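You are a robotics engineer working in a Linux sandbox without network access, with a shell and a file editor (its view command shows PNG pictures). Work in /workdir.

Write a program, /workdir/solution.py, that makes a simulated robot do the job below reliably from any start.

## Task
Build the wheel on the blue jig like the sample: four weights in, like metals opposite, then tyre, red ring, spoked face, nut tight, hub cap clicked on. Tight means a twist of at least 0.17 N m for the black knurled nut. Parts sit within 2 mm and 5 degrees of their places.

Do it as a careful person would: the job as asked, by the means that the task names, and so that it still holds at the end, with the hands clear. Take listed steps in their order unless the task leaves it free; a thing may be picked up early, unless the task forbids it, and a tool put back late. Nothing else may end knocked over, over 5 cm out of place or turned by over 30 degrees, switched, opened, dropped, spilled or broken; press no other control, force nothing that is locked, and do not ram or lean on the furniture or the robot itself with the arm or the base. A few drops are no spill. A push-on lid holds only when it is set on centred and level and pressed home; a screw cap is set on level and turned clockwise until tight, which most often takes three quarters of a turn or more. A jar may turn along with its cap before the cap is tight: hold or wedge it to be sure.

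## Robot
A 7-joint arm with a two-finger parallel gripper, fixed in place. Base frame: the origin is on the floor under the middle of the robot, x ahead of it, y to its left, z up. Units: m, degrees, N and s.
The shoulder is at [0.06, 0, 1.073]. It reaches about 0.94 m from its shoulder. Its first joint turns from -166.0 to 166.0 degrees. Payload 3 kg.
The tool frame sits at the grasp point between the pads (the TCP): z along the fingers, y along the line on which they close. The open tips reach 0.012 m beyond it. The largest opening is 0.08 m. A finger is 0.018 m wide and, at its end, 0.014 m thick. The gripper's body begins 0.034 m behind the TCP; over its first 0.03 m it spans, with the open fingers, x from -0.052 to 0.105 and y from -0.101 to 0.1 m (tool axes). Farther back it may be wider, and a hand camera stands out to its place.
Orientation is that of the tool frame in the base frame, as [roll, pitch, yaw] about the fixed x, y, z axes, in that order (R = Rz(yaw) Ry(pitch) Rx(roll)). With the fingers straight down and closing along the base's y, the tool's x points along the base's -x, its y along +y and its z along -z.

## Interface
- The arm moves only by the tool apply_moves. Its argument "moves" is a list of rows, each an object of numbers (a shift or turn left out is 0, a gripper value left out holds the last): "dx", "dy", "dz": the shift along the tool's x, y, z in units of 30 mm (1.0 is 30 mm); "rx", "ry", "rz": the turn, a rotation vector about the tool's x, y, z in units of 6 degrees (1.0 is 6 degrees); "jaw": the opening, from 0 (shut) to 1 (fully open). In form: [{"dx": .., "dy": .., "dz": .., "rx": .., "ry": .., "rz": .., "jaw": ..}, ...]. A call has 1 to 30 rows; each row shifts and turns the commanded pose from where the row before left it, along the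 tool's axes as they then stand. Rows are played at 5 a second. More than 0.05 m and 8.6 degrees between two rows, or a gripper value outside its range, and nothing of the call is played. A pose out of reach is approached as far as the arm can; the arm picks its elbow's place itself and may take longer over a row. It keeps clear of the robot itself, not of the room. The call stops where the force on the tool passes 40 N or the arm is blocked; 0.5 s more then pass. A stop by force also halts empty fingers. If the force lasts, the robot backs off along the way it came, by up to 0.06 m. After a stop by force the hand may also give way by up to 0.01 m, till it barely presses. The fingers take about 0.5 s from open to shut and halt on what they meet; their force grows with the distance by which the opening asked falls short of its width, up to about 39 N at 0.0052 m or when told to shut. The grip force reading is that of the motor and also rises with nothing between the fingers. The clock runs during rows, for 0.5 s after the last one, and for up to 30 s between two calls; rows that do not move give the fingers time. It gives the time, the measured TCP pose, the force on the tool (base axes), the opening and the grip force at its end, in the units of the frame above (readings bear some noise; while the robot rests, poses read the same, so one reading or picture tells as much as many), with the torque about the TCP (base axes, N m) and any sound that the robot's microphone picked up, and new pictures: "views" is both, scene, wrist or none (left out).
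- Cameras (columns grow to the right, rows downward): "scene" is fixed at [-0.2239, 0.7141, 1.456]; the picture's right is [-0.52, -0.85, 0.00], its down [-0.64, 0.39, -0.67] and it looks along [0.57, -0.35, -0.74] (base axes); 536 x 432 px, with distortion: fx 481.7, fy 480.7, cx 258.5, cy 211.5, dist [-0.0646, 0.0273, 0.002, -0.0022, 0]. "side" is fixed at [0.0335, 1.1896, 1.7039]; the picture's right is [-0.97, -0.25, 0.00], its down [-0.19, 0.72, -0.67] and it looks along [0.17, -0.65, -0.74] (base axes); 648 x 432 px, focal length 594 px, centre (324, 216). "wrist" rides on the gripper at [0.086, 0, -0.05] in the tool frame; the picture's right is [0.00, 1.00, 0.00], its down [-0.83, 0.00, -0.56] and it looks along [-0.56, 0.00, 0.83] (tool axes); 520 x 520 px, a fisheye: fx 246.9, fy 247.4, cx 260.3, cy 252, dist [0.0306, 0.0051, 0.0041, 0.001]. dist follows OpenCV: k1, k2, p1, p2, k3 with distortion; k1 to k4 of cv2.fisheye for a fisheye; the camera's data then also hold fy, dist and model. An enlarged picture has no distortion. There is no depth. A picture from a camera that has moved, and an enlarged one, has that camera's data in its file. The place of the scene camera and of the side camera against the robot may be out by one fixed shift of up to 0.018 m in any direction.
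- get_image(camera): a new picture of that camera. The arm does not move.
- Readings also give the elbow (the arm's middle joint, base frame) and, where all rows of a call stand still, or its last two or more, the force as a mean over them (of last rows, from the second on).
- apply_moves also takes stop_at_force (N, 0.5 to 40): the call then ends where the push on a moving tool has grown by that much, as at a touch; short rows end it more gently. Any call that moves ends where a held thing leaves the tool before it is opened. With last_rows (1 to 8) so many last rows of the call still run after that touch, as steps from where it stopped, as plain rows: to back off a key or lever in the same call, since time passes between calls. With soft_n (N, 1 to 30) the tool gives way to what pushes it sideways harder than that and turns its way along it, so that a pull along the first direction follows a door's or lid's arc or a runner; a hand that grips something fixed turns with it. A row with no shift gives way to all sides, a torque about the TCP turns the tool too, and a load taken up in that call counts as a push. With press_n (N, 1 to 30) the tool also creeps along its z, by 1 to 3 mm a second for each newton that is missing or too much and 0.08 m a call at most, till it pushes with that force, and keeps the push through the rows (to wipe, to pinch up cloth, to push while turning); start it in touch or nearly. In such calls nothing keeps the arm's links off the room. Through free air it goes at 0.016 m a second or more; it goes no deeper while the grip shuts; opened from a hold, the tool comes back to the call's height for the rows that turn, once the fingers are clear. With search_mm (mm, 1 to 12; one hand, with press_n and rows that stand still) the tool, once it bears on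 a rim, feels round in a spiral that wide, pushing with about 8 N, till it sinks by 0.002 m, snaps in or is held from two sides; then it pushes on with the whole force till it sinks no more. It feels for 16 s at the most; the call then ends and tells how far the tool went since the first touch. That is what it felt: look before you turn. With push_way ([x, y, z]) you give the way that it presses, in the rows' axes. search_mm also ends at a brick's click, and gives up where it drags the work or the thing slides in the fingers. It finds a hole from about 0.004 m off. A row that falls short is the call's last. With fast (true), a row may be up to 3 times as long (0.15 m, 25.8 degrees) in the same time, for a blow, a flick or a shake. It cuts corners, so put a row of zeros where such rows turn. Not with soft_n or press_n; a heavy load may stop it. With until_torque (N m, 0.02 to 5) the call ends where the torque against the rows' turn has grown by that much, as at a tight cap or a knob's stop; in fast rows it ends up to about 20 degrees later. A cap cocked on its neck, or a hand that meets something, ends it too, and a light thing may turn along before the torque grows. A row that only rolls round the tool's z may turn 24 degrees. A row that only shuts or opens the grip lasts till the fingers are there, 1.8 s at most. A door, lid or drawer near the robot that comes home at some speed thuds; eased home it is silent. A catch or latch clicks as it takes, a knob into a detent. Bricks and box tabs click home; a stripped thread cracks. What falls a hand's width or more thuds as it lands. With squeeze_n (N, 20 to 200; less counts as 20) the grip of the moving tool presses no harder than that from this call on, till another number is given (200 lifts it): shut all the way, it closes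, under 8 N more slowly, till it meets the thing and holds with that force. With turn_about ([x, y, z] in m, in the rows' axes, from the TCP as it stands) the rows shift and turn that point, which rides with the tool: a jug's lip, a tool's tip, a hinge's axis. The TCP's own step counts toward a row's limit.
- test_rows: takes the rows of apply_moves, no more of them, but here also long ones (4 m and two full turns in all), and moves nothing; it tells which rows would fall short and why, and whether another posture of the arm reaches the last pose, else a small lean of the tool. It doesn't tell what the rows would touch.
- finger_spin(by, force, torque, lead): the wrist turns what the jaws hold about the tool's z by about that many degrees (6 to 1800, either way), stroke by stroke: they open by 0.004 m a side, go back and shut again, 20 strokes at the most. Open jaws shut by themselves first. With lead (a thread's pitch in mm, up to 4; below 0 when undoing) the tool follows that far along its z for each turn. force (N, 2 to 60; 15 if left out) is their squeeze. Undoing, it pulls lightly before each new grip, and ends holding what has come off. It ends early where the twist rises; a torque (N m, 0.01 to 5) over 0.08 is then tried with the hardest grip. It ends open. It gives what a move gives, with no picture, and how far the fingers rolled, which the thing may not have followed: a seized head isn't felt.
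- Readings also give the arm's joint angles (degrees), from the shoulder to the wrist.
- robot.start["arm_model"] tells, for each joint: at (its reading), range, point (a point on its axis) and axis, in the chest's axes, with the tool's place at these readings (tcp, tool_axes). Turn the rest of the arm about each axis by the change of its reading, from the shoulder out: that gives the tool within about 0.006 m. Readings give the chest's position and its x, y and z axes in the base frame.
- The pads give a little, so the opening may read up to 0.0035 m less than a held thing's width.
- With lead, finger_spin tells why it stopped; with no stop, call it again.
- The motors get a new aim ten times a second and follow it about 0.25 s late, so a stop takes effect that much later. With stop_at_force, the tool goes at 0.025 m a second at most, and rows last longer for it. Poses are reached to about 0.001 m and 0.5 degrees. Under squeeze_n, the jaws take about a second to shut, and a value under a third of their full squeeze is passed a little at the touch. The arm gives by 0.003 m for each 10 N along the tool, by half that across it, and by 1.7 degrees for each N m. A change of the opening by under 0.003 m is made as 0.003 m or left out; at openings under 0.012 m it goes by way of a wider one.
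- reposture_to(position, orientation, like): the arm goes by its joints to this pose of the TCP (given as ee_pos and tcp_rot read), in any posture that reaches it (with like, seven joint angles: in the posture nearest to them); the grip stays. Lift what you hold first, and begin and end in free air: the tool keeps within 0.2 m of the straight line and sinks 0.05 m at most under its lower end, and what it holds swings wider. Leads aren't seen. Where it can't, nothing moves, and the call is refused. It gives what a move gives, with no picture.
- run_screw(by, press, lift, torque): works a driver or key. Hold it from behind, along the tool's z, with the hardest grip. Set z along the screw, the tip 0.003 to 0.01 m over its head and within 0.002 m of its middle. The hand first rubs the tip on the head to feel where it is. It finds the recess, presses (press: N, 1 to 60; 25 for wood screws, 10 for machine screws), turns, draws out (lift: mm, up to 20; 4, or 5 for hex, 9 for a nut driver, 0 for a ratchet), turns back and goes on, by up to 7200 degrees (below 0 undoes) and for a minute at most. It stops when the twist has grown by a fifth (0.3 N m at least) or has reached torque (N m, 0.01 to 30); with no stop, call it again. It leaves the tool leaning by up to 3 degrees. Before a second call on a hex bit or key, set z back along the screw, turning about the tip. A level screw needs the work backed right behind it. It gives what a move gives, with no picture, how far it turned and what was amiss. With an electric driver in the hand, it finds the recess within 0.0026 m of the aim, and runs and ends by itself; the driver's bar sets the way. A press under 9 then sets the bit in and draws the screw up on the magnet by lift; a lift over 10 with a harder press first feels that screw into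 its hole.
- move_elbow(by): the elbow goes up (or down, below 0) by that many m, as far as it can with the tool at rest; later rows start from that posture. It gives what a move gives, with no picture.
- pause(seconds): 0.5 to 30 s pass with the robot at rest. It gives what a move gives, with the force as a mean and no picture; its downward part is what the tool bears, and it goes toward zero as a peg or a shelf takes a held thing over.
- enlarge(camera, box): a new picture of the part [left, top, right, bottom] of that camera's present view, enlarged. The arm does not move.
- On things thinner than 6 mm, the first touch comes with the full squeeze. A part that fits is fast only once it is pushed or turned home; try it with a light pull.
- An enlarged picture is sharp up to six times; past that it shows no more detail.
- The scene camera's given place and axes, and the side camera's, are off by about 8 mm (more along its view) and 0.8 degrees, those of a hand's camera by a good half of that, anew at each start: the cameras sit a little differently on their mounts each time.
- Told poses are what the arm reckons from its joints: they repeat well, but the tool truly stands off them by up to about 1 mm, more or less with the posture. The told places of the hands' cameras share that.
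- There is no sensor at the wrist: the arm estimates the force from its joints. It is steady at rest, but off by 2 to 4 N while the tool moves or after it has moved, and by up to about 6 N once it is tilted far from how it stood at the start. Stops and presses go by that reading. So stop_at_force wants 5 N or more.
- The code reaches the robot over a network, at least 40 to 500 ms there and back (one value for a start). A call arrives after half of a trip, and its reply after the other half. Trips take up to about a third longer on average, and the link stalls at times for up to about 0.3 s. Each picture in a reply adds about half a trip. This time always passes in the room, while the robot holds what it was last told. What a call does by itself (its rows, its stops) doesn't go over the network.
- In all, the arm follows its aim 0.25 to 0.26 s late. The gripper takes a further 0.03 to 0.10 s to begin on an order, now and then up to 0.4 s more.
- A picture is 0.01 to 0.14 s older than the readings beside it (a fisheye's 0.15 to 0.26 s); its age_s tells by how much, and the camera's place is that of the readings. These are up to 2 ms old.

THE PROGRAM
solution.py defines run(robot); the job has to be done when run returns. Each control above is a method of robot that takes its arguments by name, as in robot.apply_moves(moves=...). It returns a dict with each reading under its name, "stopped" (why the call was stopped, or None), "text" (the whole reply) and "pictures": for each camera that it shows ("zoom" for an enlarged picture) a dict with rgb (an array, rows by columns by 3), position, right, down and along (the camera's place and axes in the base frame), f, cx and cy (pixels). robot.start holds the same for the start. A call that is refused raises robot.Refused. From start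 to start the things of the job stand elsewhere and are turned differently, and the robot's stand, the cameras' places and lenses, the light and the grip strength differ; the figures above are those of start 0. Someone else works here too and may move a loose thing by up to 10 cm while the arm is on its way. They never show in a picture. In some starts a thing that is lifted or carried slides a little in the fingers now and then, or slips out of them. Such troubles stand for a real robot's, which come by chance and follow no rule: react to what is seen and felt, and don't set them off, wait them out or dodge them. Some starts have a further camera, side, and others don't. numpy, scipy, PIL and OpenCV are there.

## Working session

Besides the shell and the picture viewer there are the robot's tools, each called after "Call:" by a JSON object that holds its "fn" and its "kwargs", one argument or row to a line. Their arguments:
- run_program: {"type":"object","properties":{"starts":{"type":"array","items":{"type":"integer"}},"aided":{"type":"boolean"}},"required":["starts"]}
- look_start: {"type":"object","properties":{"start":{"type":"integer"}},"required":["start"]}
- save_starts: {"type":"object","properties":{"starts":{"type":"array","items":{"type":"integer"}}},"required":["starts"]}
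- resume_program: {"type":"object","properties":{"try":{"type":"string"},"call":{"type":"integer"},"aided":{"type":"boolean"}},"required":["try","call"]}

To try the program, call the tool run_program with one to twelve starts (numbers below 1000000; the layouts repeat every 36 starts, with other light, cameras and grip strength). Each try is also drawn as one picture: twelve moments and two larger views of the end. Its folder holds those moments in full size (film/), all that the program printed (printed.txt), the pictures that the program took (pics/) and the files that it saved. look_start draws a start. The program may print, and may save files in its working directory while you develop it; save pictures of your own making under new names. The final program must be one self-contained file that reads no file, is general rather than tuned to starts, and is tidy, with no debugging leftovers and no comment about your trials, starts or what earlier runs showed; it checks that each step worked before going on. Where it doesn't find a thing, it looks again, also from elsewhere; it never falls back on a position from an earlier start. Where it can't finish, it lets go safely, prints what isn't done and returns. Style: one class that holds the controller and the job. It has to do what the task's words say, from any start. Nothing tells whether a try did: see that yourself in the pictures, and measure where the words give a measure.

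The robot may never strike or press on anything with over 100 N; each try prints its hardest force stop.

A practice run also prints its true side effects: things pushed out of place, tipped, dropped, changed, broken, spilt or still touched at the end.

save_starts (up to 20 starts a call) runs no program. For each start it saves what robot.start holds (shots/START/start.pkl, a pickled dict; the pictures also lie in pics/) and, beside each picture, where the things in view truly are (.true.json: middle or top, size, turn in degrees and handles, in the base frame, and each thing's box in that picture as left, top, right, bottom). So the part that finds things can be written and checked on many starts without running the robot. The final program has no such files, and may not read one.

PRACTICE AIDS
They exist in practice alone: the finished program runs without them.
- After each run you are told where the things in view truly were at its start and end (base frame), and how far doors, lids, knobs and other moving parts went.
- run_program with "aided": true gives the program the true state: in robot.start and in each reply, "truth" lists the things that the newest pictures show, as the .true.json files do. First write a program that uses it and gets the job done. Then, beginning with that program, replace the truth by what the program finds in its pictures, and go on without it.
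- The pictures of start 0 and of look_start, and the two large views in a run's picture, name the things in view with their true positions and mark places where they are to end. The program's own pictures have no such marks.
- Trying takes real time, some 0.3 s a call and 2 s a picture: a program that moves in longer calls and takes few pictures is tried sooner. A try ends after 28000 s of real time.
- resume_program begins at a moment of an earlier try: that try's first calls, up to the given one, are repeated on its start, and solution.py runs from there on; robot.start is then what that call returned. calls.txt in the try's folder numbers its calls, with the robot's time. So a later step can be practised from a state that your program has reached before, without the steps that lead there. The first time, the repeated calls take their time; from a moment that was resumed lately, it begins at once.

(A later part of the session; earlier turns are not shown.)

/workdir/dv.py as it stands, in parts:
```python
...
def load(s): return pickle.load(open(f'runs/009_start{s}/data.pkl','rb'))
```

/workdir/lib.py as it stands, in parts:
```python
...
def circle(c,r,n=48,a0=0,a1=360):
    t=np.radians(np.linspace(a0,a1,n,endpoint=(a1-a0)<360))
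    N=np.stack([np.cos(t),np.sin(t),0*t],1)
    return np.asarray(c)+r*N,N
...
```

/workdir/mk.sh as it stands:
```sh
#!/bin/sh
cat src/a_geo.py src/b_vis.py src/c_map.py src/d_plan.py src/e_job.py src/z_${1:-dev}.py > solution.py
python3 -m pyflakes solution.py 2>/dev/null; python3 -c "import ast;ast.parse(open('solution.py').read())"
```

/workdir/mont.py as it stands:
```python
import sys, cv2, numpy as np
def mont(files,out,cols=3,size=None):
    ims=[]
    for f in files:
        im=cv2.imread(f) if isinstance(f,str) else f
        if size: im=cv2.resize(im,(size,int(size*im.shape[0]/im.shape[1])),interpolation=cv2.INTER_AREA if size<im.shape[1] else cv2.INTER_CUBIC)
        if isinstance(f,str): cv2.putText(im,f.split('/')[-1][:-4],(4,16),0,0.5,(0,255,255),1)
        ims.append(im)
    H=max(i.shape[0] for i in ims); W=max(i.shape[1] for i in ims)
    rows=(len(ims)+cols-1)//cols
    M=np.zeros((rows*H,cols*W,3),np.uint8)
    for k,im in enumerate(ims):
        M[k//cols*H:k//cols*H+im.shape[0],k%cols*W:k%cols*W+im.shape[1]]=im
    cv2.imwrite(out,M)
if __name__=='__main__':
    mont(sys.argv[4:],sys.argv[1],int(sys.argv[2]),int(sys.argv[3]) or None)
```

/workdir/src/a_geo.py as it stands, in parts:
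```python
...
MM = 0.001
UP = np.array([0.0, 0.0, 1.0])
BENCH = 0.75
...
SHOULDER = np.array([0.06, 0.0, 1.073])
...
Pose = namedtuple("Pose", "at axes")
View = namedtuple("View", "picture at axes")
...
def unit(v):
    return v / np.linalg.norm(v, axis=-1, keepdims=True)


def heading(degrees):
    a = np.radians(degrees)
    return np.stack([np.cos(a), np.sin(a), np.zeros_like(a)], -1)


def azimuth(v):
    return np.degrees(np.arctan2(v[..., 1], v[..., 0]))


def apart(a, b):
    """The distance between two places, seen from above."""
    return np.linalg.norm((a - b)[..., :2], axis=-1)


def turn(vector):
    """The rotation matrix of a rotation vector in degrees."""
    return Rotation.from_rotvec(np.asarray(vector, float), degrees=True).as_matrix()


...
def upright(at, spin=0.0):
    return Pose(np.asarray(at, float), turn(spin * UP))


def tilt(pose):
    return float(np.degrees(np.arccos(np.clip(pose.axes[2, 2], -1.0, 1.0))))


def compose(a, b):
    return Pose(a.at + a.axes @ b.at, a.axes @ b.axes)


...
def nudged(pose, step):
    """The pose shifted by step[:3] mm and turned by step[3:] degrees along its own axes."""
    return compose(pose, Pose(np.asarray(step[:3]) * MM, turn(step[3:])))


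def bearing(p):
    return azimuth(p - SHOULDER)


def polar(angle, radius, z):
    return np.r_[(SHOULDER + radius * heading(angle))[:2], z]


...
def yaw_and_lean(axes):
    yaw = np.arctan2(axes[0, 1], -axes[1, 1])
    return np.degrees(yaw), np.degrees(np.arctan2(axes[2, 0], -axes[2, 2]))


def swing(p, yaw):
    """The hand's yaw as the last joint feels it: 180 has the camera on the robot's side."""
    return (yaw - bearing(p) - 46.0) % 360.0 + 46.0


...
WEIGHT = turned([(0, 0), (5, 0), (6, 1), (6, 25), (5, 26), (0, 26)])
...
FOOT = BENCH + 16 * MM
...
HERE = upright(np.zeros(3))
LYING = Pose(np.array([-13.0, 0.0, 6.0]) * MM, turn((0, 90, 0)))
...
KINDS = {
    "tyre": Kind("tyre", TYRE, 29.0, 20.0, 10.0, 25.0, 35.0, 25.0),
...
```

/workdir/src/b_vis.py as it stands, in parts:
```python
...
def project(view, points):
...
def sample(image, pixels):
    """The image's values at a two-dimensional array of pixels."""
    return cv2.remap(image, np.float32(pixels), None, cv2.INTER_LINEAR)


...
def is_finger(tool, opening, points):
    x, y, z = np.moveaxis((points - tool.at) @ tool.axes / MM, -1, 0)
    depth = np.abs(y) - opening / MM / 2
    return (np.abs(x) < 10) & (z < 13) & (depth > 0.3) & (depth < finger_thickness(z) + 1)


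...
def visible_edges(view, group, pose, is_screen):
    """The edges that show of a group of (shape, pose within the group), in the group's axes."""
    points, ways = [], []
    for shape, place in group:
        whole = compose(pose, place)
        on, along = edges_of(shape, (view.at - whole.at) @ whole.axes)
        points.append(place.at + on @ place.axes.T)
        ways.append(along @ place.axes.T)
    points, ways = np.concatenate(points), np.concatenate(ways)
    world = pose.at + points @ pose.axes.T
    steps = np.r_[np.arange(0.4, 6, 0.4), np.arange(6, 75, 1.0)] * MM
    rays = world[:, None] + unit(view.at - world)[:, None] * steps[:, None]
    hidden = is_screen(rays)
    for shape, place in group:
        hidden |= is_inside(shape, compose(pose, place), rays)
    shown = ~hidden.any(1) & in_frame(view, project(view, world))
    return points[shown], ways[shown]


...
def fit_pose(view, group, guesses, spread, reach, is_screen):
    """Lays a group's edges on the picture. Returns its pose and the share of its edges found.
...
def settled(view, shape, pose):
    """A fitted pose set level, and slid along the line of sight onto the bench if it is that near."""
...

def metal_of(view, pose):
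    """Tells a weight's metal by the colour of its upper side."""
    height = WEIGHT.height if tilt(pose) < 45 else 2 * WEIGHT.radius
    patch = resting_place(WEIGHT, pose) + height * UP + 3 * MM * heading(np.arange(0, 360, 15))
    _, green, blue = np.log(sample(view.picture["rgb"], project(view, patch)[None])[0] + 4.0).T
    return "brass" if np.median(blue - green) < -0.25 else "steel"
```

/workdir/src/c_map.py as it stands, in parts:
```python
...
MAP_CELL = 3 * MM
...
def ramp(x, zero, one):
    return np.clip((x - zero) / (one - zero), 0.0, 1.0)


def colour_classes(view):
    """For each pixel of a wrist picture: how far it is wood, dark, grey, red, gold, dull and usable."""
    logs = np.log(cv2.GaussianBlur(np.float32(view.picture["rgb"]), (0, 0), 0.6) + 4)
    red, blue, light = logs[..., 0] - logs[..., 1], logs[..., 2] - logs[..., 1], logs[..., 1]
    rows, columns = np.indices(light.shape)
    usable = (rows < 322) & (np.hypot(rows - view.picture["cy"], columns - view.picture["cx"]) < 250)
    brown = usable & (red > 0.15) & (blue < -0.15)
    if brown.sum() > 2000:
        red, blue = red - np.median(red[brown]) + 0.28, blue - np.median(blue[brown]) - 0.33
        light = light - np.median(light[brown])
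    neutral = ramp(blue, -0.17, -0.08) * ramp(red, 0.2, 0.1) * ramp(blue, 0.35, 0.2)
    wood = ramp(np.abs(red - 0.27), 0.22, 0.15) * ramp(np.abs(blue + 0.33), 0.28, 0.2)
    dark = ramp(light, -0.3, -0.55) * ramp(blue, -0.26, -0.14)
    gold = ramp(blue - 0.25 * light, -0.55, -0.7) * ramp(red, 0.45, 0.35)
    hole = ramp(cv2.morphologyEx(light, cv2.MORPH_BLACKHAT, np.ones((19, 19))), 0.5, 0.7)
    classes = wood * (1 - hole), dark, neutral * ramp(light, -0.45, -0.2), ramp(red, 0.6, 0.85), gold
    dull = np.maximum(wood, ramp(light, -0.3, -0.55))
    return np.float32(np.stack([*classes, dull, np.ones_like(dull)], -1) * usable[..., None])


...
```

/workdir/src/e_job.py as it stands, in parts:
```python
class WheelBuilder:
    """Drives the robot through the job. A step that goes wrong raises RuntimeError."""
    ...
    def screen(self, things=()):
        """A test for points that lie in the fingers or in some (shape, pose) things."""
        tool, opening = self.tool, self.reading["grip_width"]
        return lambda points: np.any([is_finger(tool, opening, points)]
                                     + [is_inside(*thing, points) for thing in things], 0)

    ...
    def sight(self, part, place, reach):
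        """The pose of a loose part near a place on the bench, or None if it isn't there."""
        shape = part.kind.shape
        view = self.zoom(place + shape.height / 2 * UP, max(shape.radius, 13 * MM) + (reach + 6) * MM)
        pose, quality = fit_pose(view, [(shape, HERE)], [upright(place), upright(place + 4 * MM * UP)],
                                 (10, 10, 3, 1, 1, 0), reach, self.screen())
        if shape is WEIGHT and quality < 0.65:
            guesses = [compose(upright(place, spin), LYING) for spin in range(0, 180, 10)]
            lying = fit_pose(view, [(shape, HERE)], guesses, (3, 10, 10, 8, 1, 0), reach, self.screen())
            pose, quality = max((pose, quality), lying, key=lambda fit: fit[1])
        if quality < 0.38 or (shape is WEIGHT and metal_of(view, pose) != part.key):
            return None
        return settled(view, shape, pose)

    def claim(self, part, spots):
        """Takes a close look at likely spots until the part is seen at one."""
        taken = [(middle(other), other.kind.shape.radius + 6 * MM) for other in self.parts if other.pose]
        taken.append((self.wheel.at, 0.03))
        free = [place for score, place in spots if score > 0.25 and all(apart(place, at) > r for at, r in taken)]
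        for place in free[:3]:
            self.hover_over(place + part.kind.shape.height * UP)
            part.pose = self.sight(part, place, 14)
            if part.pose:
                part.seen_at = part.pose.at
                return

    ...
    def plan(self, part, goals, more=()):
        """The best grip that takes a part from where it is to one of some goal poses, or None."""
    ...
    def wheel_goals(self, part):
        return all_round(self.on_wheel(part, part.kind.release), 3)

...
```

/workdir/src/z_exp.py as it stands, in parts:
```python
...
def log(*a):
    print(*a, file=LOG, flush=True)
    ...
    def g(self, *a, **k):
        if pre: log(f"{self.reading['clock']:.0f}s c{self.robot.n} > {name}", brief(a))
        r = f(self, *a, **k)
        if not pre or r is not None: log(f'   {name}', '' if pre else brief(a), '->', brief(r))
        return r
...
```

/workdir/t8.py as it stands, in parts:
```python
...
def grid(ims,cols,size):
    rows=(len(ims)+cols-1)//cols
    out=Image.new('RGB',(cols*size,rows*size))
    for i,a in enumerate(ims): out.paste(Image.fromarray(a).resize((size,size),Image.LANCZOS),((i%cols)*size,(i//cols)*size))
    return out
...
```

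View /workdir/tmp/m.jpg

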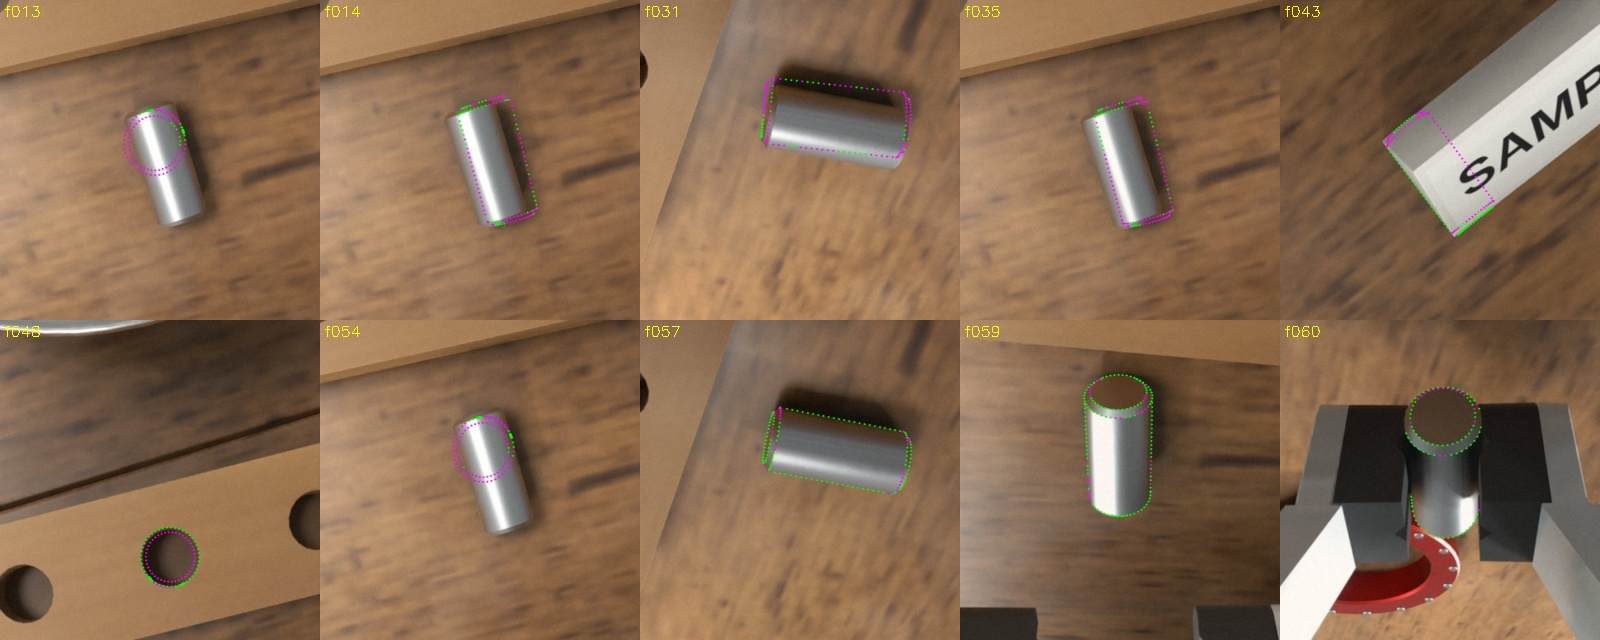

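```bash
cd /workdir && python3 - <<'EOF'
s=open('src/b_vis.py').read()
s=s.replace('''    rays = world[:, None] + unit(view.at - world)[:, None] * steps[:, None]
    hidden = is_screen(rays)
''','''    sights = unit(view.at - world)
    rays = world[:, None] + sights[:, None] * steps[:, None]
    hidden = is_screen(rays) | (np.abs((sights * (ways @ pose.axes.T)).sum(1, keepdims=True)) > 0.95)
''')
a=s.index('def metal_of')
s=s[:a].rstrip()+'\n'
open('src/b_vis.py','w').write(s)
s=open('src/c_map.py').read()
s=s.replace('''def colour_classes(view):
    """For each pixel of a wrist picture: how far it is wood, dark, grey, red, gold, dull and usable."""
    logs = np.log(cv2.GaussianBlur(np.float32(view.picture["rgb"]), (0, 0), 0.6) + 4)
    red, blue, light = logs[..., 0] - logs[..., 1], logs[..., 2] - logs[..., 1], logs[..., 1]
    rows, columns = np.indices(light.shape)
    usable = (rows < 322) & (np.hypot(rows - view.picture["cy"], columns - view.picture["cx"]) < 250)
    brown = usable & (red > 0.15) & (blue < -0.15)
    if brown.sum() > 2000:
        red, blue = red - np.median(red[brown]) + 0.28, blue - np.median(blue[brown]) - 0.33
        light = light - np.median(light[brown])
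''','''def tints(rgb, blur, usable=True):
    """How red, blue and light each pixel is, on a log scale that is balanced on the bench's wood."""
    logs = np.log(cv2.GaussianBlur(np.float32(rgb), (0, 0), blur) + 4)
    red, blue, light = logs[..., 0] - logs[..., 1], logs[..., 2] - logs[..., 1], logs[..., 1]
    brown = usable & (red > 0.15) & (blue < -0.15)
    if brown.sum() < 2000:
        return red, blue, light - 4.5
    return red - np.median(red[brown]) + 0.28, blue - np.median(blue[brown]) - 0.33, light - np.median(light[brown])


def weight_blob(view, metal, guesses, reach):
    """Of some poses of a weight, each slid by up to `reach` mm: the one that best fills a patch of its metal."""
    red, blue, light = (layer[::4, ::4] for layer in tints(view.picture["rgb"], 1.5))
    shiny = ramp(blue, -0.24, -0.12) * ramp(red, 0.22, 0.14) * ramp(light, -1.2, -0.8)
    patch = np.float32(shiny if metal == "steel" else ramp(blue, -0.45, -0.65) * ramp(red, 0.6, 0.5))
    rim = np.concatenate([WEIGHT.radius * heading(np.arange(0, 360, 20)) + z * MM * UP for z in (0.5, 25.5)])
    rows, columns = np.indices(patch.shape)
    fits = []
    for guess in guesses:
        centre = guess.at + guess.axes[:, 2] * WEIGHT.height / 2
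        pixel, scale = project(view, centre) / 4, view.picture["f"] * MM / 4 / np.linalg.norm(centre - view.at)
        half = int(19 * scale)
        outline = project(view, guess.at + rim @ guess.axes.T) / 4 - pixel + half
        inside = cv2.fillConvexPoly(np.zeros((2 * half + 1,) * 2, np.float32),
                                    np.int32(cv2.convexHull(np.float32(outline)) * 16), 1, shift=4)
        band = cv2.dilate(inside, np.ones((int(3 * scale) * 2 + 1,) * 2)) - inside
        scores = cv2.filter2D(patch, -1, inside / inside.sum() - band / band.sum(), borderType=cv2.BORDER_CONSTANT)
        scores[np.hypot(columns - pixel[0], rows - pixel[1]) > reach * scale] = -1
        row, column = np.unravel_index(scores.argmax(), scores.shape)
        ray = view.axes @ np.array([4 * column - view.picture["cx"], 4 * row - view.picture["cy"], view.picture["f"]])
        shift = view.at + ray / ray[2] * (centre - view.at)[2] - centre
        fits.append((Pose(guess.at + shift, guess.axes), float(scores.max())))
    return max(fits, key=lambda fit: fit[1])


def fit_weight(view, metal, place, reach, is_screen):
    """The pose of a standing or lying weight near a place, and how well its edges and its colour fit."""
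    fits = []
    for guesses, spread, others in (
            ([upright(place)], (3, 3, 3, 1, 1, 0), [(0, 0, 4, 0, 0, 0)]),
            ([compose(upright(place, spin), LYING) for spin in range(0, 180, 6)], (1, 1, 3, 5, 1, 0), [])):
        guess, fill = weight_blob(view, metal, guesses, reach + 8)
        guesses = [guess] + [nudged(guess, step) for step in others]
        pose, quality = fit_pose(view, [(WEIGHT, HERE)], guesses, spread, 3 if others else 1, is_screen)
        fits.append((pose, quality * ramp(fill, 0.1, 0.55)))
    return max(fits, key=lambda fit: fit[1])


def colour_classes(view):
    """For each pixel of a wrist picture: how far it is wood, dark, grey, red, gold, dull and usable."""
    rows, columns = np.indices(view.picture["rgb"].shape[:2])
    usable = (rows < 322) & (np.hypot(rows - view.picture["cy"], columns - view.picture["cx"]) < 250)
    red, blue, light = tints(view.picture["rgb"], 0.6, usable)
''')
open('src/c_map.py','w').write(s)
EOF
cat > t20.py <<'EOF'
import glob,re,pickle,sys,json
exec(open('src/a_geo.py').read()+open('src/b_vis.py').read()+open('src/c_map.py').read())
from mont import mont
def loadfit(f):
    d=pickle.load(open(f,'rb')); pic=dict(d['pic'],rgb=cv2.imdecode(d['pic']['rgb'],1)); d['view']=View(pic,*d['cam']); d['tool']=Pose(*d['tool']); d['guesses']=[Pose(*g) for g in d['guesses']]
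    d['screen']=lambda p: is_finger(d['tool'],d['opening'],p); return d
def draw(view,shape,pose,txt):
    im=view.picture['rgb'][...,::-1].copy(); p,w=visible_edges(view,[(shape,HERE)],pose,lambda p:np.zeros(p.shape[:2],bool))
    for u in project(view,pose.at+p@pose.axes.T): cv2.circle(im,tuple(np.int32(u)),2,(0,255,0),-1)
    cv2.putText(im,txt,(5,40),0,1.3,(0,255,255),2); return im
if __name__=='__main__':
    ims=[]; 
    _wb=weight_blob; F=[]
    def weight_blob(*a):
        r=_wb(*a); F.append(round(r[1],2)); return r
    for run in ['014_start6','014_start8','014_start4','014_start27']:
        L=open(f'runs/{run}/log.txt').read().split('\n'); out=[]
        for i,l in enumerate(L):
            m=re.match(r'\s+sight (steel|brass) +(\d+)',l)
            if not m: continue
            j=i-1
            if 'fit ' in L[j-1] and 'n=1' in L[j-1] or 'n=89' in L[j-1]: j-=1
            n=int(L[j].split()[1]); d=loadfit(f'runs/{run}/f{n:03d}.pkl'); F.clear()
            place=d['guesses'][0].at.copy()
            pose,q=fit_weight(d['view'],m.group(1),place,int(m.group(2)),d['screen'])
            f=list(F); _,q2=fit_weight(d['view'],'steel' if m.group(1)=='brass' else 'brass',place,int(m.group(2)),d['screen'])
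            out.append(f"{n}{m.group(1)[0]}{'L' if tilt(pose)>45 else 'S'} {q:.2f}/{q2:.2f} {f}")
            if run=='014_start6' and n>12: ims.append(draw(d['view'],WEIGHT,pose,f'{n} {q:.2f}'))
            if len(out)>9 and run=='014_start27': break
        print(run,'; '.join(out))
    mont(ims,'tmp/m.jpg',8,200)
EOF
python3 t20.py
```

```text
014_start6 10bS 0.82/0.10 [0.78, 0.49]; 11bS 0.88/0.00 [0.92, 0.43]; 12sS 0.80/0.00 [0.59, 0.4]; 13sL 0.62/0.00 [0.64, 0.81]; 15bS 0.77/0.02 [0.53, 0.49]; 20bS 0.82/0.00 [0.54, 0.48]; 25sS 0.12/0.01 [0.45, 0.34]; 30sL 0.20/0.00 [0.26, 0.67]; 32sL 0.14/0.02 [0.4, 0.51]; 34sL 0.59/0.00 [0.64, 0.81]; 36sL 0.07/0.00 [0.19, 0.32]; 38sL 0.61/0.00 [0.64, 0.81]; 40sL 0.25/0.01 [0.47, 0.53]; 42sL 0.54/0.00 [0.42, 0.63]; 44sL 0.36/0.00 [0.49, 0.52]; 46sL 0.73/0.00 [0.63, 0.73]; 48sS 0.00/0.00 [0.04, 0.03]; 50sS 0.00/0.03 [0.01, 0.0]; 52sL 0.08/0.00 [0.39, 0.42]; 54sL 0.62/0.00 [0.65, 0.82]; 56sL 0.18/0.00 [0.27, 0.67]; 58sS 0.23/0.00 [0.64, 0.7]; 62sL 0.68/0.00 [0.44, 0.61]; 66sS 0.38/0.00 [0.32, 0.32]
014_start8 10bS 0.85/0.00 [0.9, 0.44]; 11bS 0.83/0.00 [0.88, 0.56]; 12sS 0.92/0.00 [0.94, 0.44]; 13sS 0.78/0.00 [0.73, 0.41]; 17bS 0.86/0.00 [0.57, 0.5]; 22bS 0.83/0.00 [0.55, 0.48]; 27sS 0.15/0.06 [0.45, 0.41]; 32sS 0.40/0.00 [0.33, 0.32]
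014_start4 10bS 0.81/0.00 [0.9, 0.59]; 11bS 0.85/0.00 [0.88, 0.43]; 12sS 0.80/0.00 [0.81, 0.42]; 13sS 0.81/0.00 [0.67, 0.4]; 14bS 0.85/0.00 [0.6, 0.53]; 19bS 0.85/0.00 [0.65, 0.57]; 24sS 0.45/0.00 [0.35, 0.33]; 29sS 0.41/0.00 [0.34, 0.33]
014_start27 15bS 0.90/0.00 [0.92, 0.42]; 16bS 0.84/0.00 [0.93, 0.43]; 17sS 0.74/0.00 [0.63, 0.44]; 18sS 0.88/0.00 [0.86, 0.46]; 19bS 0.89/0.00 [0.63, 0.55]; 22bS 0.78/0.00 [0.63, 0.54]; 25bS 0.84/0.00 [0.65, 0.57]; 28bS 0.79/0.00 [0.57, 0.49]; 31bS 0.83/0.00 [0.64, 0.56]; 34bS 0.77/0.00 [0.57, 0.5]
```

View /workdir/tmp/m.jpg

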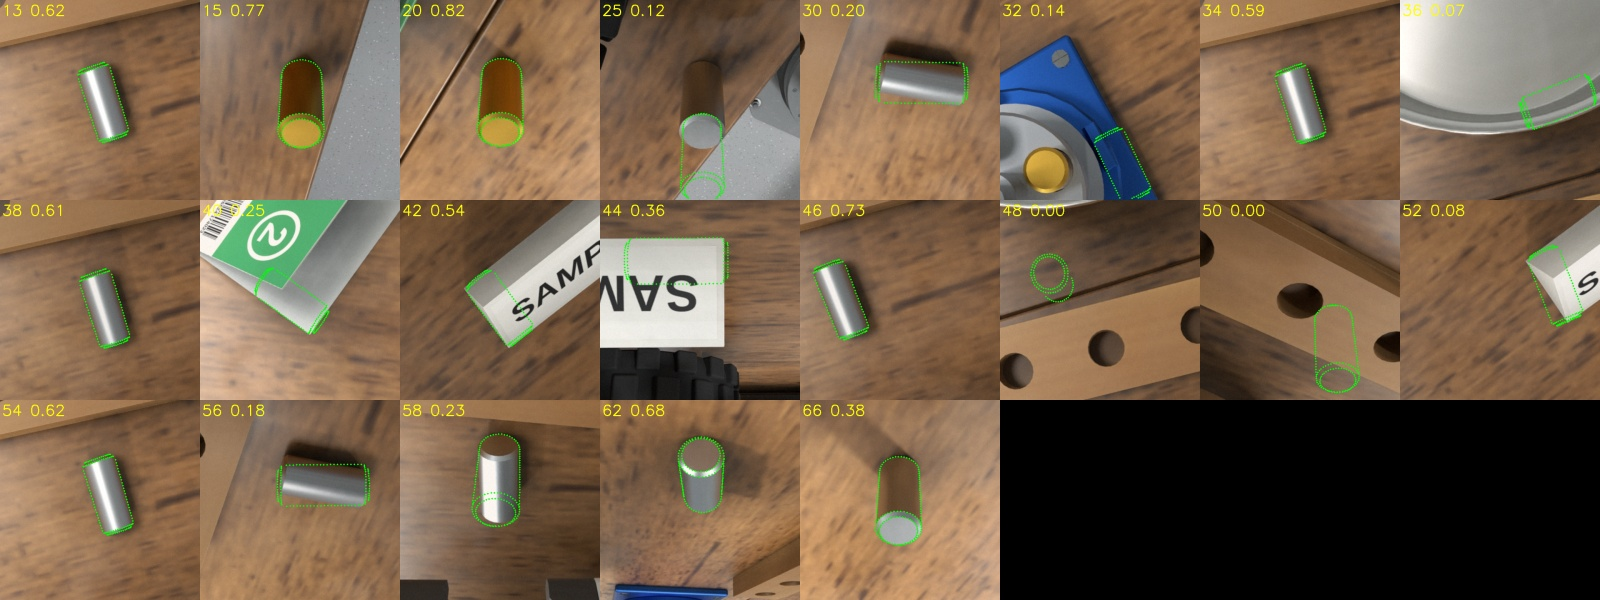

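```bash
cd /workdir && python3 - <<'EOF'
s=open('src/c_map.py').read()
a=s.index('def weight_blob'); b=s.index('def colour_classes')
s=s[:a]+'''def shine_of(view, metal):
    """For each pixel: how far it looks like an upward face of that metal. Upright faces mirror the bench."""
    red, blue, light = tints(view.picture["rgb"], 1.5)
    if metal == "brass":
        return np.float32(ramp(blue, -0.45, -0.65) * ramp(red, 0.55, 0.45))
    return np.float32(ramp(blue, -0.24, -0.12) * ramp(blue, 0.4, 0.25) * ramp(red, 0.22, 0.14) * ramp(light, -1.2, -0.8))


def lying_blob(view, shine, place, reach):
    """The pose of a lying weight within `reach` mm whose upper side best fills a shining patch, and how well."""
    centre, shine = place + 9 * MM * UP, shine[::4, ::4]
    pixel, scale = project(view, centre) / 4, view.picture["f"] * MM / 4 / np.linalg.norm(centre - view.at)
    rows, columns = np.indices(shine.shape)
    half, fits = int(19 * scale), []
    for spin in range(0, 180, 5):
        normals = np.array([turn(angle * heading(spin)) @ UP for angle in range(-90, 91, 6)])
        sight = unit(view.at - centre)
        bright = normals[(normals @ sight > 0) & (2 * normals @ sight * normals[:, 2] > sight[2] - 0.2)]
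        corners = np.concatenate([place + 6 * MM * (UP + bright) + end * MM * heading(spin) for end in (-12.5, 12.5)])
        outline = cv2.convexHull(np.float32(project(view, corners) / 4 - pixel + half))
        inside = cv2.fillConvexPoly(np.zeros((2 * half + 1,) * 2, np.float32), np.int32(outline * 16), 1, shift=4)
        band = cv2.dilate(inside, np.ones((int(3 * scale) * 2 + 1,) * 2)) - inside
        scores = cv2.filter2D(shine, -1, inside / inside.sum() - 1.5 * band / band.sum())
        scores[np.hypot(columns - pixel[0], rows - pixel[1]) > reach * scale] = -1
        fits.append((float(scores.max()), spin, *np.unravel_index(scores.argmax(), scores.shape)))
    fill, spin, row, column = max(fits)
    ray = view.axes @ np.array([4 * column - view.picture["cx"], 4 * row - view.picture["cy"], view.picture["f"]])
    return compose(upright(view.at + ray / ray[2] * (centre - view.at)[2] - 9 * MM * UP, spin), LYING), fill


def fit_loose(view, key, place, reach, is_screen):
    """The pose of a loose part within `reach` mm of a place, and how well it fits the picture."""
    group = [(KINDS[key].shape, HERE)]
    guesses = [upright(place), upright(place + 4 * MM * UP)]
    pose, quality = fit_pose(view, group, guesses, (10, 10, 3, 1, 1, 0), reach, is_screen)
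    if KINDS[key].shape is not WEIGHT:
        return pose, quality
    shine = shine_of(view, key)
    top = pose.at + WEIGHT.height * UP + 3 * MM * heading(np.arange(0, 360, 15))
    quality *= ramp(sample(shine, project(view, top)[None]).mean(), 0.2, 0.6)
    if quality > 0.6:
        return pose, quality
    guess, fill = lying_blob(view, shine, place, reach + 8)
    lying, edges = fit_pose(view, group, [guess], (0.3, 1, 2, 3, 0.3, 0), 1, is_screen)
    return max((pose, quality), (lying, ramp(fill, 0.3, 0.6) * (0.3 + 0.6 * edges)), key=lambda fit: fit[1])


'''+s[b:]
open('src/c_map.py','w').write(s)
s=open('src/e_job.py').read()
a=s.index('        pose, quality = fit_pose(view, [(shape, HERE)], [upright(place), upright'); b=s.index('    def claim(self')
s=s[:a]+'''        pose, quality = fit_loose(view, part.key, place, reach, self.screen())
        return settled(view, shape, pose) if quality > 0.36 else None

'''+s[b:]
open('src/e_job.py','w').write(s)
s=open('t20.py').read()
s=s.replace('weight_blob','lying_blob').replace('fit_weight','fit_loose').replace("{f}\")","{f or ''}\")").replace("and n>12:","and n>12 and tilt(pose)>45 and q>0.2:")
open('t20.py','w').write(s)
EOF
python3 t20.py
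```

```text
014_start6 10bS 0.82/0.00 ; 11bS 0.88/0.00 ; 12sS 0.80/0.00 ; 13sL 0.67/0.00 [0.88]; 15bS 0.79/0.00 ; 20bS 0.83/0.00 ; 25sS 0.69/0.00 ; 30sL 0.55/0.00 [0.9]; 32sL 0.03/0.00 [0.33]; 34sL 0.65/0.00 [0.88]; 36sS 0.07/0.00 [0.1]; 38sL 0.67/0.00 [0.88]; 40sL 0.15/0.04 [0.42]; 42sL 0.15/0.00 [0.41]; 44sS 0.06/0.00 [0.29]; 46sL 0.74/0.00 [0.75]; 48sS 0.00/0.00 [0.03]; 50sS 0.00/0.28 [0.0]; 52sL 0.04/0.00 [0.33]; 54sL 0.67/0.00 [0.87]; 56sL 0.58/0.00 [0.9]; 58sL 0.72/0.00 [0.78]; 62sL 0.71/0.00 [0.76]; 66sS 0.77/0.00 
014_start8 10bS 0.85/0.00 ; 11bS 0.83/0.00 ; 12sS 0.92/0.00 ; 13sS 0.78/0.00 ; 17bS 0.86/0.00 ; 22bS 0.84/0.00 ; 27sS 0.68/0.00 ; 32sS 0.80/0.00 
014_start4 10bS 0.81/0.00 ; 11bS 0.85/0.00 ; 12sS 0.80/0.00 ; 13sS 0.81/0.00 ; 14bS 0.85/0.00 ; 19bS 0.85/0.00 ; 24sS 0.81/0.00 ; 29sS 0.78/0.00 
014_start27 15bS 0.90/0.00 ; 16bS 0.84/0.00 ; 17sS 0.77/0.00 ; 18sS 0.88/0.00 ; 19bS 0.89/0.00 ; 22bS 0.78/0.00 ; 25bS 0.84/0.00 ; 28bS 0.79/0.00 ; 31bS 0.83/0.00 ; 34bS 0.77/0.00 
```

View /workdir/tmp/m.jpg

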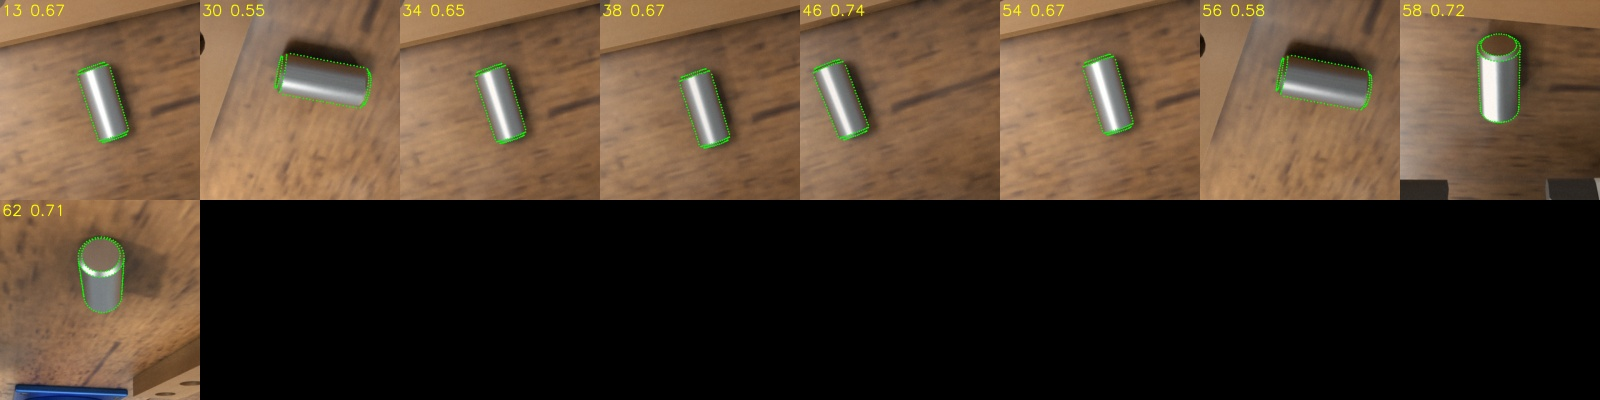

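```bash
cd /workdir && cat > t21.py <<'EOF'
import pickle,json,sys,time
def log(*a): pass
exec(''.join(open(f'src/{n}.py').read() for n in 'a_geo b_vis c_map d_plan e_job'.split()))
def things(s):
    out={}
    import glob
    for f in glob.glob(f'shots/{s}/pics/*.true.json'):
        for t in json.load(open(f))['things']: out[(t['name'],tuple(t['centre']))]=t
    return list(out.values())
def mock(s):
    b=WheelBuilder(SimpleNamespace(start=pickle.load(open(f'shots/{s}/start.pkl','rb'))))
    T=things(s); bar=[t for t in T if t['name']=='grey rim barrel'][0]
    b.wheel=upright([*bar['centre'][:2],FOOT],(bar['yaw']+60)%90-60)
    xs=np.arange(-1,1,MAP_CELL); grid=np.stack(np.meshgrid(xs,xs,[BENCH]),-1)[:,:,0]; z=np.zeros(grid.shape[:2],np.float32)
    b.bench=SimpleNamespace(grid=grid,heights=z,room=z+1,elbow_room=z+1,skyline=z)
    return b,T
if __name__=='__main__':
  for s in (27,26,5,14,30,35,13):
    b,T=mock(s); print(s,'r',round(apart(b.wheel.at,SHOULDER),3),'bearing',round(bearing(b.wheel.at)),'spin',azimuth(b.wheel.axes[:,0]).round())
    if apart(b.wheel.at,SHOULDER)<0.8: continue
    for tip,rel in ((16,16),(16,21),(19,16),(19,21),(20,23)):
        b.stack=b.stack[:1]; out=[]
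        for part in b.parts[:4]:
            part.kind=part.kind._replace(tip=tip,release=rel); part.pose=upright(polar(60,0.62,BENCH)); p=b.plan(part,b.wheel_goals(part)); part.pose=None
            if p: g=compose(p.goal,p.grip); out.append(f'{p.cost:.0f} lean {yaw_and_lean(g.axes)[1]:.0f} x {p.grip.at[0]/MM:.1f} sw {swing(g.at,yaw_and_lean(g.axes)[0]):.0f}')
            else: out.append('NONE')
            b.stack.append((WEIGHT,part.seat))
        print('  ',tip,rel,out)
EOF
python3 t21.py
```

```text
Traceback (most recent call last):
  File "/workdir/t21.py", line 19, in <module>
    b,T=mock(s); print(s,'r',round(apart(b.wheel.at,SHOULDER),3),'bearing',round(bearing(b.wheel.at)),'spin',azimuth(b.wheel.axes[:,0]).round())
        ~~~~^^^
  File "/workdir/t21.py", line 12, in mock
    T=things(s); bar=[t for t in T if t['name']=='grey rim barrel'][0]
                     ~~~~~~~~~~~~~~~~~~~~~~~~~~~~~~~~~~~~~~~~~~~~~~^^^
IndexError: list index out of range
```

```bash
cd /workdir && ls shots/27 shots/27/pics; sed -i "s#glob.glob(f'shots/{s}/pics/\*.true.json')#glob.glob(f'shots/{s}/**/*.true.json',recursive=True)#" t21.py; python3 - <<'EOF'
import json,glob
for s in (27,26):
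  for f in glob.glob(f'/workdir/shots/{s}/**/*.true.json',recursive=True): print(f,[t['name'][:12] for t in json.load(open(f))['things']][:14])
EOF
python3 t21.py
```

```text
shots/27:
pics
start.pkl

shots/27/pics:
000_scene.json
000_scene.png
000_scene.true.json
000_side.json
000_side.png
000_side.true.json
000_wrist.json
000_wrist.png
000_wrist.true.json
/workdir/shots/27/pics/000_wrist.true.json ['brass wheel ', 'brass wheel ', 'steel wheel ', 'steel wheel ', 'knobbly craw', 'red bead rin', 'spoked wheel', 'black knurle', 'yellow hub c']
/workdir/shots/27/pics/000_side.true.json ['brass wheel ', 'brass wheel ', 'steel wheel ', 'steel wheel ', 'knobbly craw', 'red bead rin', 'spoked wheel', 'black knurle', 'yellow hub c']
/workdir/shots/27/pics/000_scene.true.json ['brass wheel ', 'brass wheel ', 'steel wheel ', 'steel wheel ', 'knobbly craw', 'red bead rin', 'spoked wheel', 'black knurle', 'yellow hub c']
/workdir/shots/26/pics/000_wrist.true.json ['brass wheel ', 'brass wheel ', 'steel wheel ', 'steel wheel ', 'knobbly craw', 'red bead rin', 'spoked wheel', 'black knurle', 'yellow hub c']
/workdir/shots/26/pics/000_side.true.json ['brass wheel ', 'brass wheel ', 'steel wheel ', 'steel wheel ', 'knobbly craw', 'red bead rin', 'spoked wheel', 'black knurle', 'yellow hub c']
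/workdir/shots/26/pics/000_scene.true.json ['brass wheel ', 'brass wheel ', 'steel wheel ', 'steel wheel ', 'knobbly craw', 'red bead rin', 'spoked wheel', 'black knurle', 'yellow hub c']Traceback (most recent call last):
  File "/workdir/t21.py", line 19, in <module>
    b,T=mock(s); print(s,'r',round(apart(b.wheel.at,SHOULDER),3),'bearing',round(bearing(b.wheel.at)),'spin',azimuth(b.wheel.axes[:,0]).round())
        ~~~~^^^
  File "/workdir/t21.py", line 12, in mock
    T=things(s); bar=[t for t in T if t['name']=='grey rim barrel'][0]
                     ~~~~~~~~~~~~~~~~~~~~~~~~~~~~~~~~~~~~~~~~~~~~~~^^^
IndexError: list index out of range
```

```bash
cd /workdir && ls && cat mk.sh && wc -l src/* && cat src/a_geo.py
```

```text
dv.py
e1.py
e2.py
e3.py
e4.py
e5.py
e6.py
lib.py
mk.sh
mont.py
pics
runs
shots
solution.py
src
start0
t1.py
t10.py
t11.py
t12.py
t13.py
t14.py
t15.py
t16.py
t2.py
t20.py
t21.py
t3.py
t4.py
t5.py
t6.py
t7.py
t8.py
t9.py
tmp
#!/bin/sh
cat src/a_geo.py src/b_vis.py src/c_map.py src/d_plan.py src/e_job.py src/z_${1:-dev}.py > solution.py
python3 -m pyflakes solution.py 2>/dev/null; python3 -c "import ast;ast.parse(open('solution.py').read())"
  161 src/a_geo.py
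  205 src/b_vis.py
  158 src/c_map.py
   91 src/d1.py
   10 src/d2.py
   87 src/d_plan.py
   51 src/dev.py
  583 src/e_job.py
  111 src/geo.py
   18 src/x_exp.py
   64 src/z_dev.py
   89 src/z_exp.py
    4 src/z_run.py
 1632 total
from collections import namedtuple
from types import SimpleNamespace

import cv2
import numpy as np
from scipy.optimize import least_squares
from scipy.spatial.transform import Rotation

MM = 0.001
UP = np.array([0.0, 0.0, 1.0])
BENCH = 0.75

# The arm: its shoulder and the lengths that decide its reach.
SHOULDER = np.array([0.06, 0.0, 1.073])
UPPER_ARM, FOREARM, WRIST_OFFSET, HAND_LENGTH = 0.3266, 0.3928, 0.088, 0.207

Pose = namedtuple("Pose", "at axes")
View = namedtuple("View", "picture at axes")
Shape = namedtuple("Shape", "circles walls solid radius height")


# ---------------------------------------------------------------- geometry

def unit(v):
    return v / np.linalg.norm(v, axis=-1, keepdims=True)


def heading(degrees):
    a = np.radians(degrees)
    return np.stack([np.cos(a), np.sin(a), np.zeros_like(a)], -1)


def azimuth(v):
    return np.degrees(np.arctan2(v[..., 1], v[..., 0]))


def apart(a, b):
    """The distance between two places, seen from above."""
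    return np.linalg.norm((a - b)[..., :2], axis=-1)


def turn(vector):
    """The rotation matrix of a rotation vector in degrees."""
    return Rotation.from_rotvec(np.asarray(vector, float), degrees=True).as_matrix()


def turn_between(a, b):
    """The rotation vector, in degrees along a's own axes, that takes the axes a to b."""
    return Rotation.from_matrix(a.T @ b).as_rotvec(degrees=True)


def upright(at, spin=0.0):
    return Pose(np.asarray(at, float), turn(spin * UP))


def tilt(pose):
    return float(np.degrees(np.arccos(np.clip(pose.axes[2, 2], -1.0, 1.0))))


def compose(a, b):
    return Pose(a.at + a.axes @ b.at, a.axes @ b.axes)


def inverse(a):
    return Pose(-a.at @ a.axes, a.axes.T)


def nudged(pose, step):
    """The pose shifted by step[:3] mm and turned by step[3:] degrees along its own axes."""
    return compose(pose, Pose(np.asarray(step[:3]) * MM, turn(step[3:])))


def bearing(p):
    return azimuth(p - SHOULDER)


def polar(angle, radius, z):
    return np.r_[(SHOULDER + radius * heading(angle))[:2], z]


def hand_axes(yaw, lean=0.0):
    """Fingers down, the camera's side toward yaw, the finger tips leaning that way."""
    return Rotation.from_euler("ZYX", [yaw, -lean, 180.0], degrees=True).as_matrix()


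def yaw_and_lean(axes):
    yaw = np.arctan2(axes[0, 1], -axes[1, 1])
    return np.degrees(yaw), np.degrees(np.arctan2(axes[2, 0], -axes[2, 2]))


def swing(p, yaw):
    """The hand's yaw as the last joint feels it: 180 has the camera on the robot's side."""
    return (yaw - bearing(p) - 46.0) % 360.0 + 46.0


def spare_reach(tool):
    """How much farther the arm could stretch with the tool at this pose."""
    flange = tool.at - HAND_LENGTH * tool.axes[:, 2] - SHOULDER
    along = flange @ tool.axes[:, 2]
    across = np.sqrt(max(flange @ flange - along ** 2, 0.0))
    return UPPER_ARM + FOREARM - float(np.hypot(across - WRIST_OFFSET, along))


def within_reach(tool):
    """The pose, drawn in toward the robot until the arm can take it."""
    while spare_reach(tool) < 4 * MM and apart(tool.at, SHOULDER) > 0.4:
        tool = Pose(tool.at - MM * heading(bearing(tool.at)), tool.axes)
    return tool


# ---------------------------------------------------------------- the parts

def turned(*outlines, holes=(), spokes=(), ragged=np.inf):
    """A round part from its (radius, height) outlines in mm; spokes and edges past `ragged` aren't fitted."""
    solid = np.zeros((800, 600), np.uint8)
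    circles, walls = list(holes), []
    for outline in (*outlines, *spokes):
        mirrored = [(r or -1, z) for r, z in outline]
        cv2.fillPoly(solid, [np.int32(np.round(np.array(mirrored) * 10)) + (0, 10)], 1)
    for outline in outlines:
        circles += [(0, 0, r, z) for r, z in outline if 0 < r < ragged]
        walls += [(r, low, high) for (r, low), (same, high) in zip(outline, outline[1:])
                  if r == same and high > low + 2 and r < ragged]
    radius, height = np.concatenate(outlines).max(0) * MM
    return Shape(circles, walls, cv2.erode(solid, np.ones((3, 3))) > 0, radius, height)


POCKET_CIRCLE = 16.0
BARREL = turned([(0, 3), (29, 3), (29, 10), (24, 10), (24, 28), (23, 29), (7, 29), (7, 45), (4, 45),
                 (4, 65), (3, 66), (0, 66)],
                holes=[(*POCKET_CIRCLE * heading(a)[:2], 6.3, 29) for a in (0, 90, 180, 270)])
WEIGHT = turned([(0, 0), (5, 0), (6, 1), (6, 25), (5, 26), (0, 26)])
TYRE = turned([(25.8, 0), (42, 0), (44, 2), (44, 34), (42, 36), (25.8, 36), (24.3, 34.5), (24.3, 1.5)], ragged=40)
RING = turned([(21, 0), (23.8, 0), (23.8, 3.5), (29, 3.5), (29, 7.3), (28.4, 8), (21.6, 8), (21, 7.3)])
FACE = turned([(19, 0), (20.6, 0), (20.6, 3.7), (25, 3.7), (25, 8), (24.2, 9), (19, 9)],
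              [(4.4, 0), (10, 0), (10, 8.6), (9.6, 9), (4.4, 9)], spokes=[[(9, 2), (20, 2), (20, 6), (9, 6)]])
NUT = turned([(4.3, 0), (12, 0), (12, 10), (7, 10), (7, 13.1), (6.6, 13.5), (4.3, 13.5)])
CAP = turned([(0, 0), (9.2, 0), (10, 1), (10, 9.5), (8.5, 11), (0, 11)])
FOOT = BENCH + 16 * MM
TOP_OF_BARREL = upright(29 * MM * UP)
HERE = upright(np.zeros(3))
LYING = Pose(np.array([-13.0, 0.0, 6.0]) * MM, turn((0, 90, 0)))

# In mm. Over the barrel's foot: where a part's underside meets the wheel, is let go and ends.
# On the part: how high the finger tips grip it, how far beside its axis, and how wide it is there.
Kind = namedtuple("Kind", "name shape entry release seat tip side width")
KINDS = {
    "tyre": Kind("tyre", TYRE, 29.0, 20.0, 10.0, 25.0, 35.0, 25.0),
    "ring": Kind("red ring", RING, 46.0, 43.5, 42.2, 2.5, 0.0, 58.0),
    "face": Kind("spoked face", FACE, 66.0, 47.5, 45.7, 3.0, 0.0, 50.0),
    "nut": Kind("nut", NUT, 66.0, 62.0, 54.6, 2.5, 0.0, 24.5),
    "cap": Kind("hub cap", CAP, 68.1, 67.5, 64.6, 3.0, 0.0, 20.0),
    "brass": Kind("brass weight", WEIGHT, 29.0, 16.0, 15.0, 16.0, 0.0, 12.0),
    "steel": Kind("steel weight", WEIGHT, 29.0, 16.0, 15.0, 16.0, 0.0, 12.0),
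}
ORDER = [("brass", POCKET_CIRCLE, 0), ("brass", -POCKET_CIRCLE, 0),
         ("steel", 0, POCKET_CIRCLE), ("steel", 0, -POCKET_CIRCLE),
         ("tyre", 0, 0), ("ring", 0, 0), ("face", 0, 0), ("nut", 0, 0), ("cap", 0, 0)]
THREAD_PITCH = 1.25
STROKE_STEP = 8
TIGHT = 0.3
```

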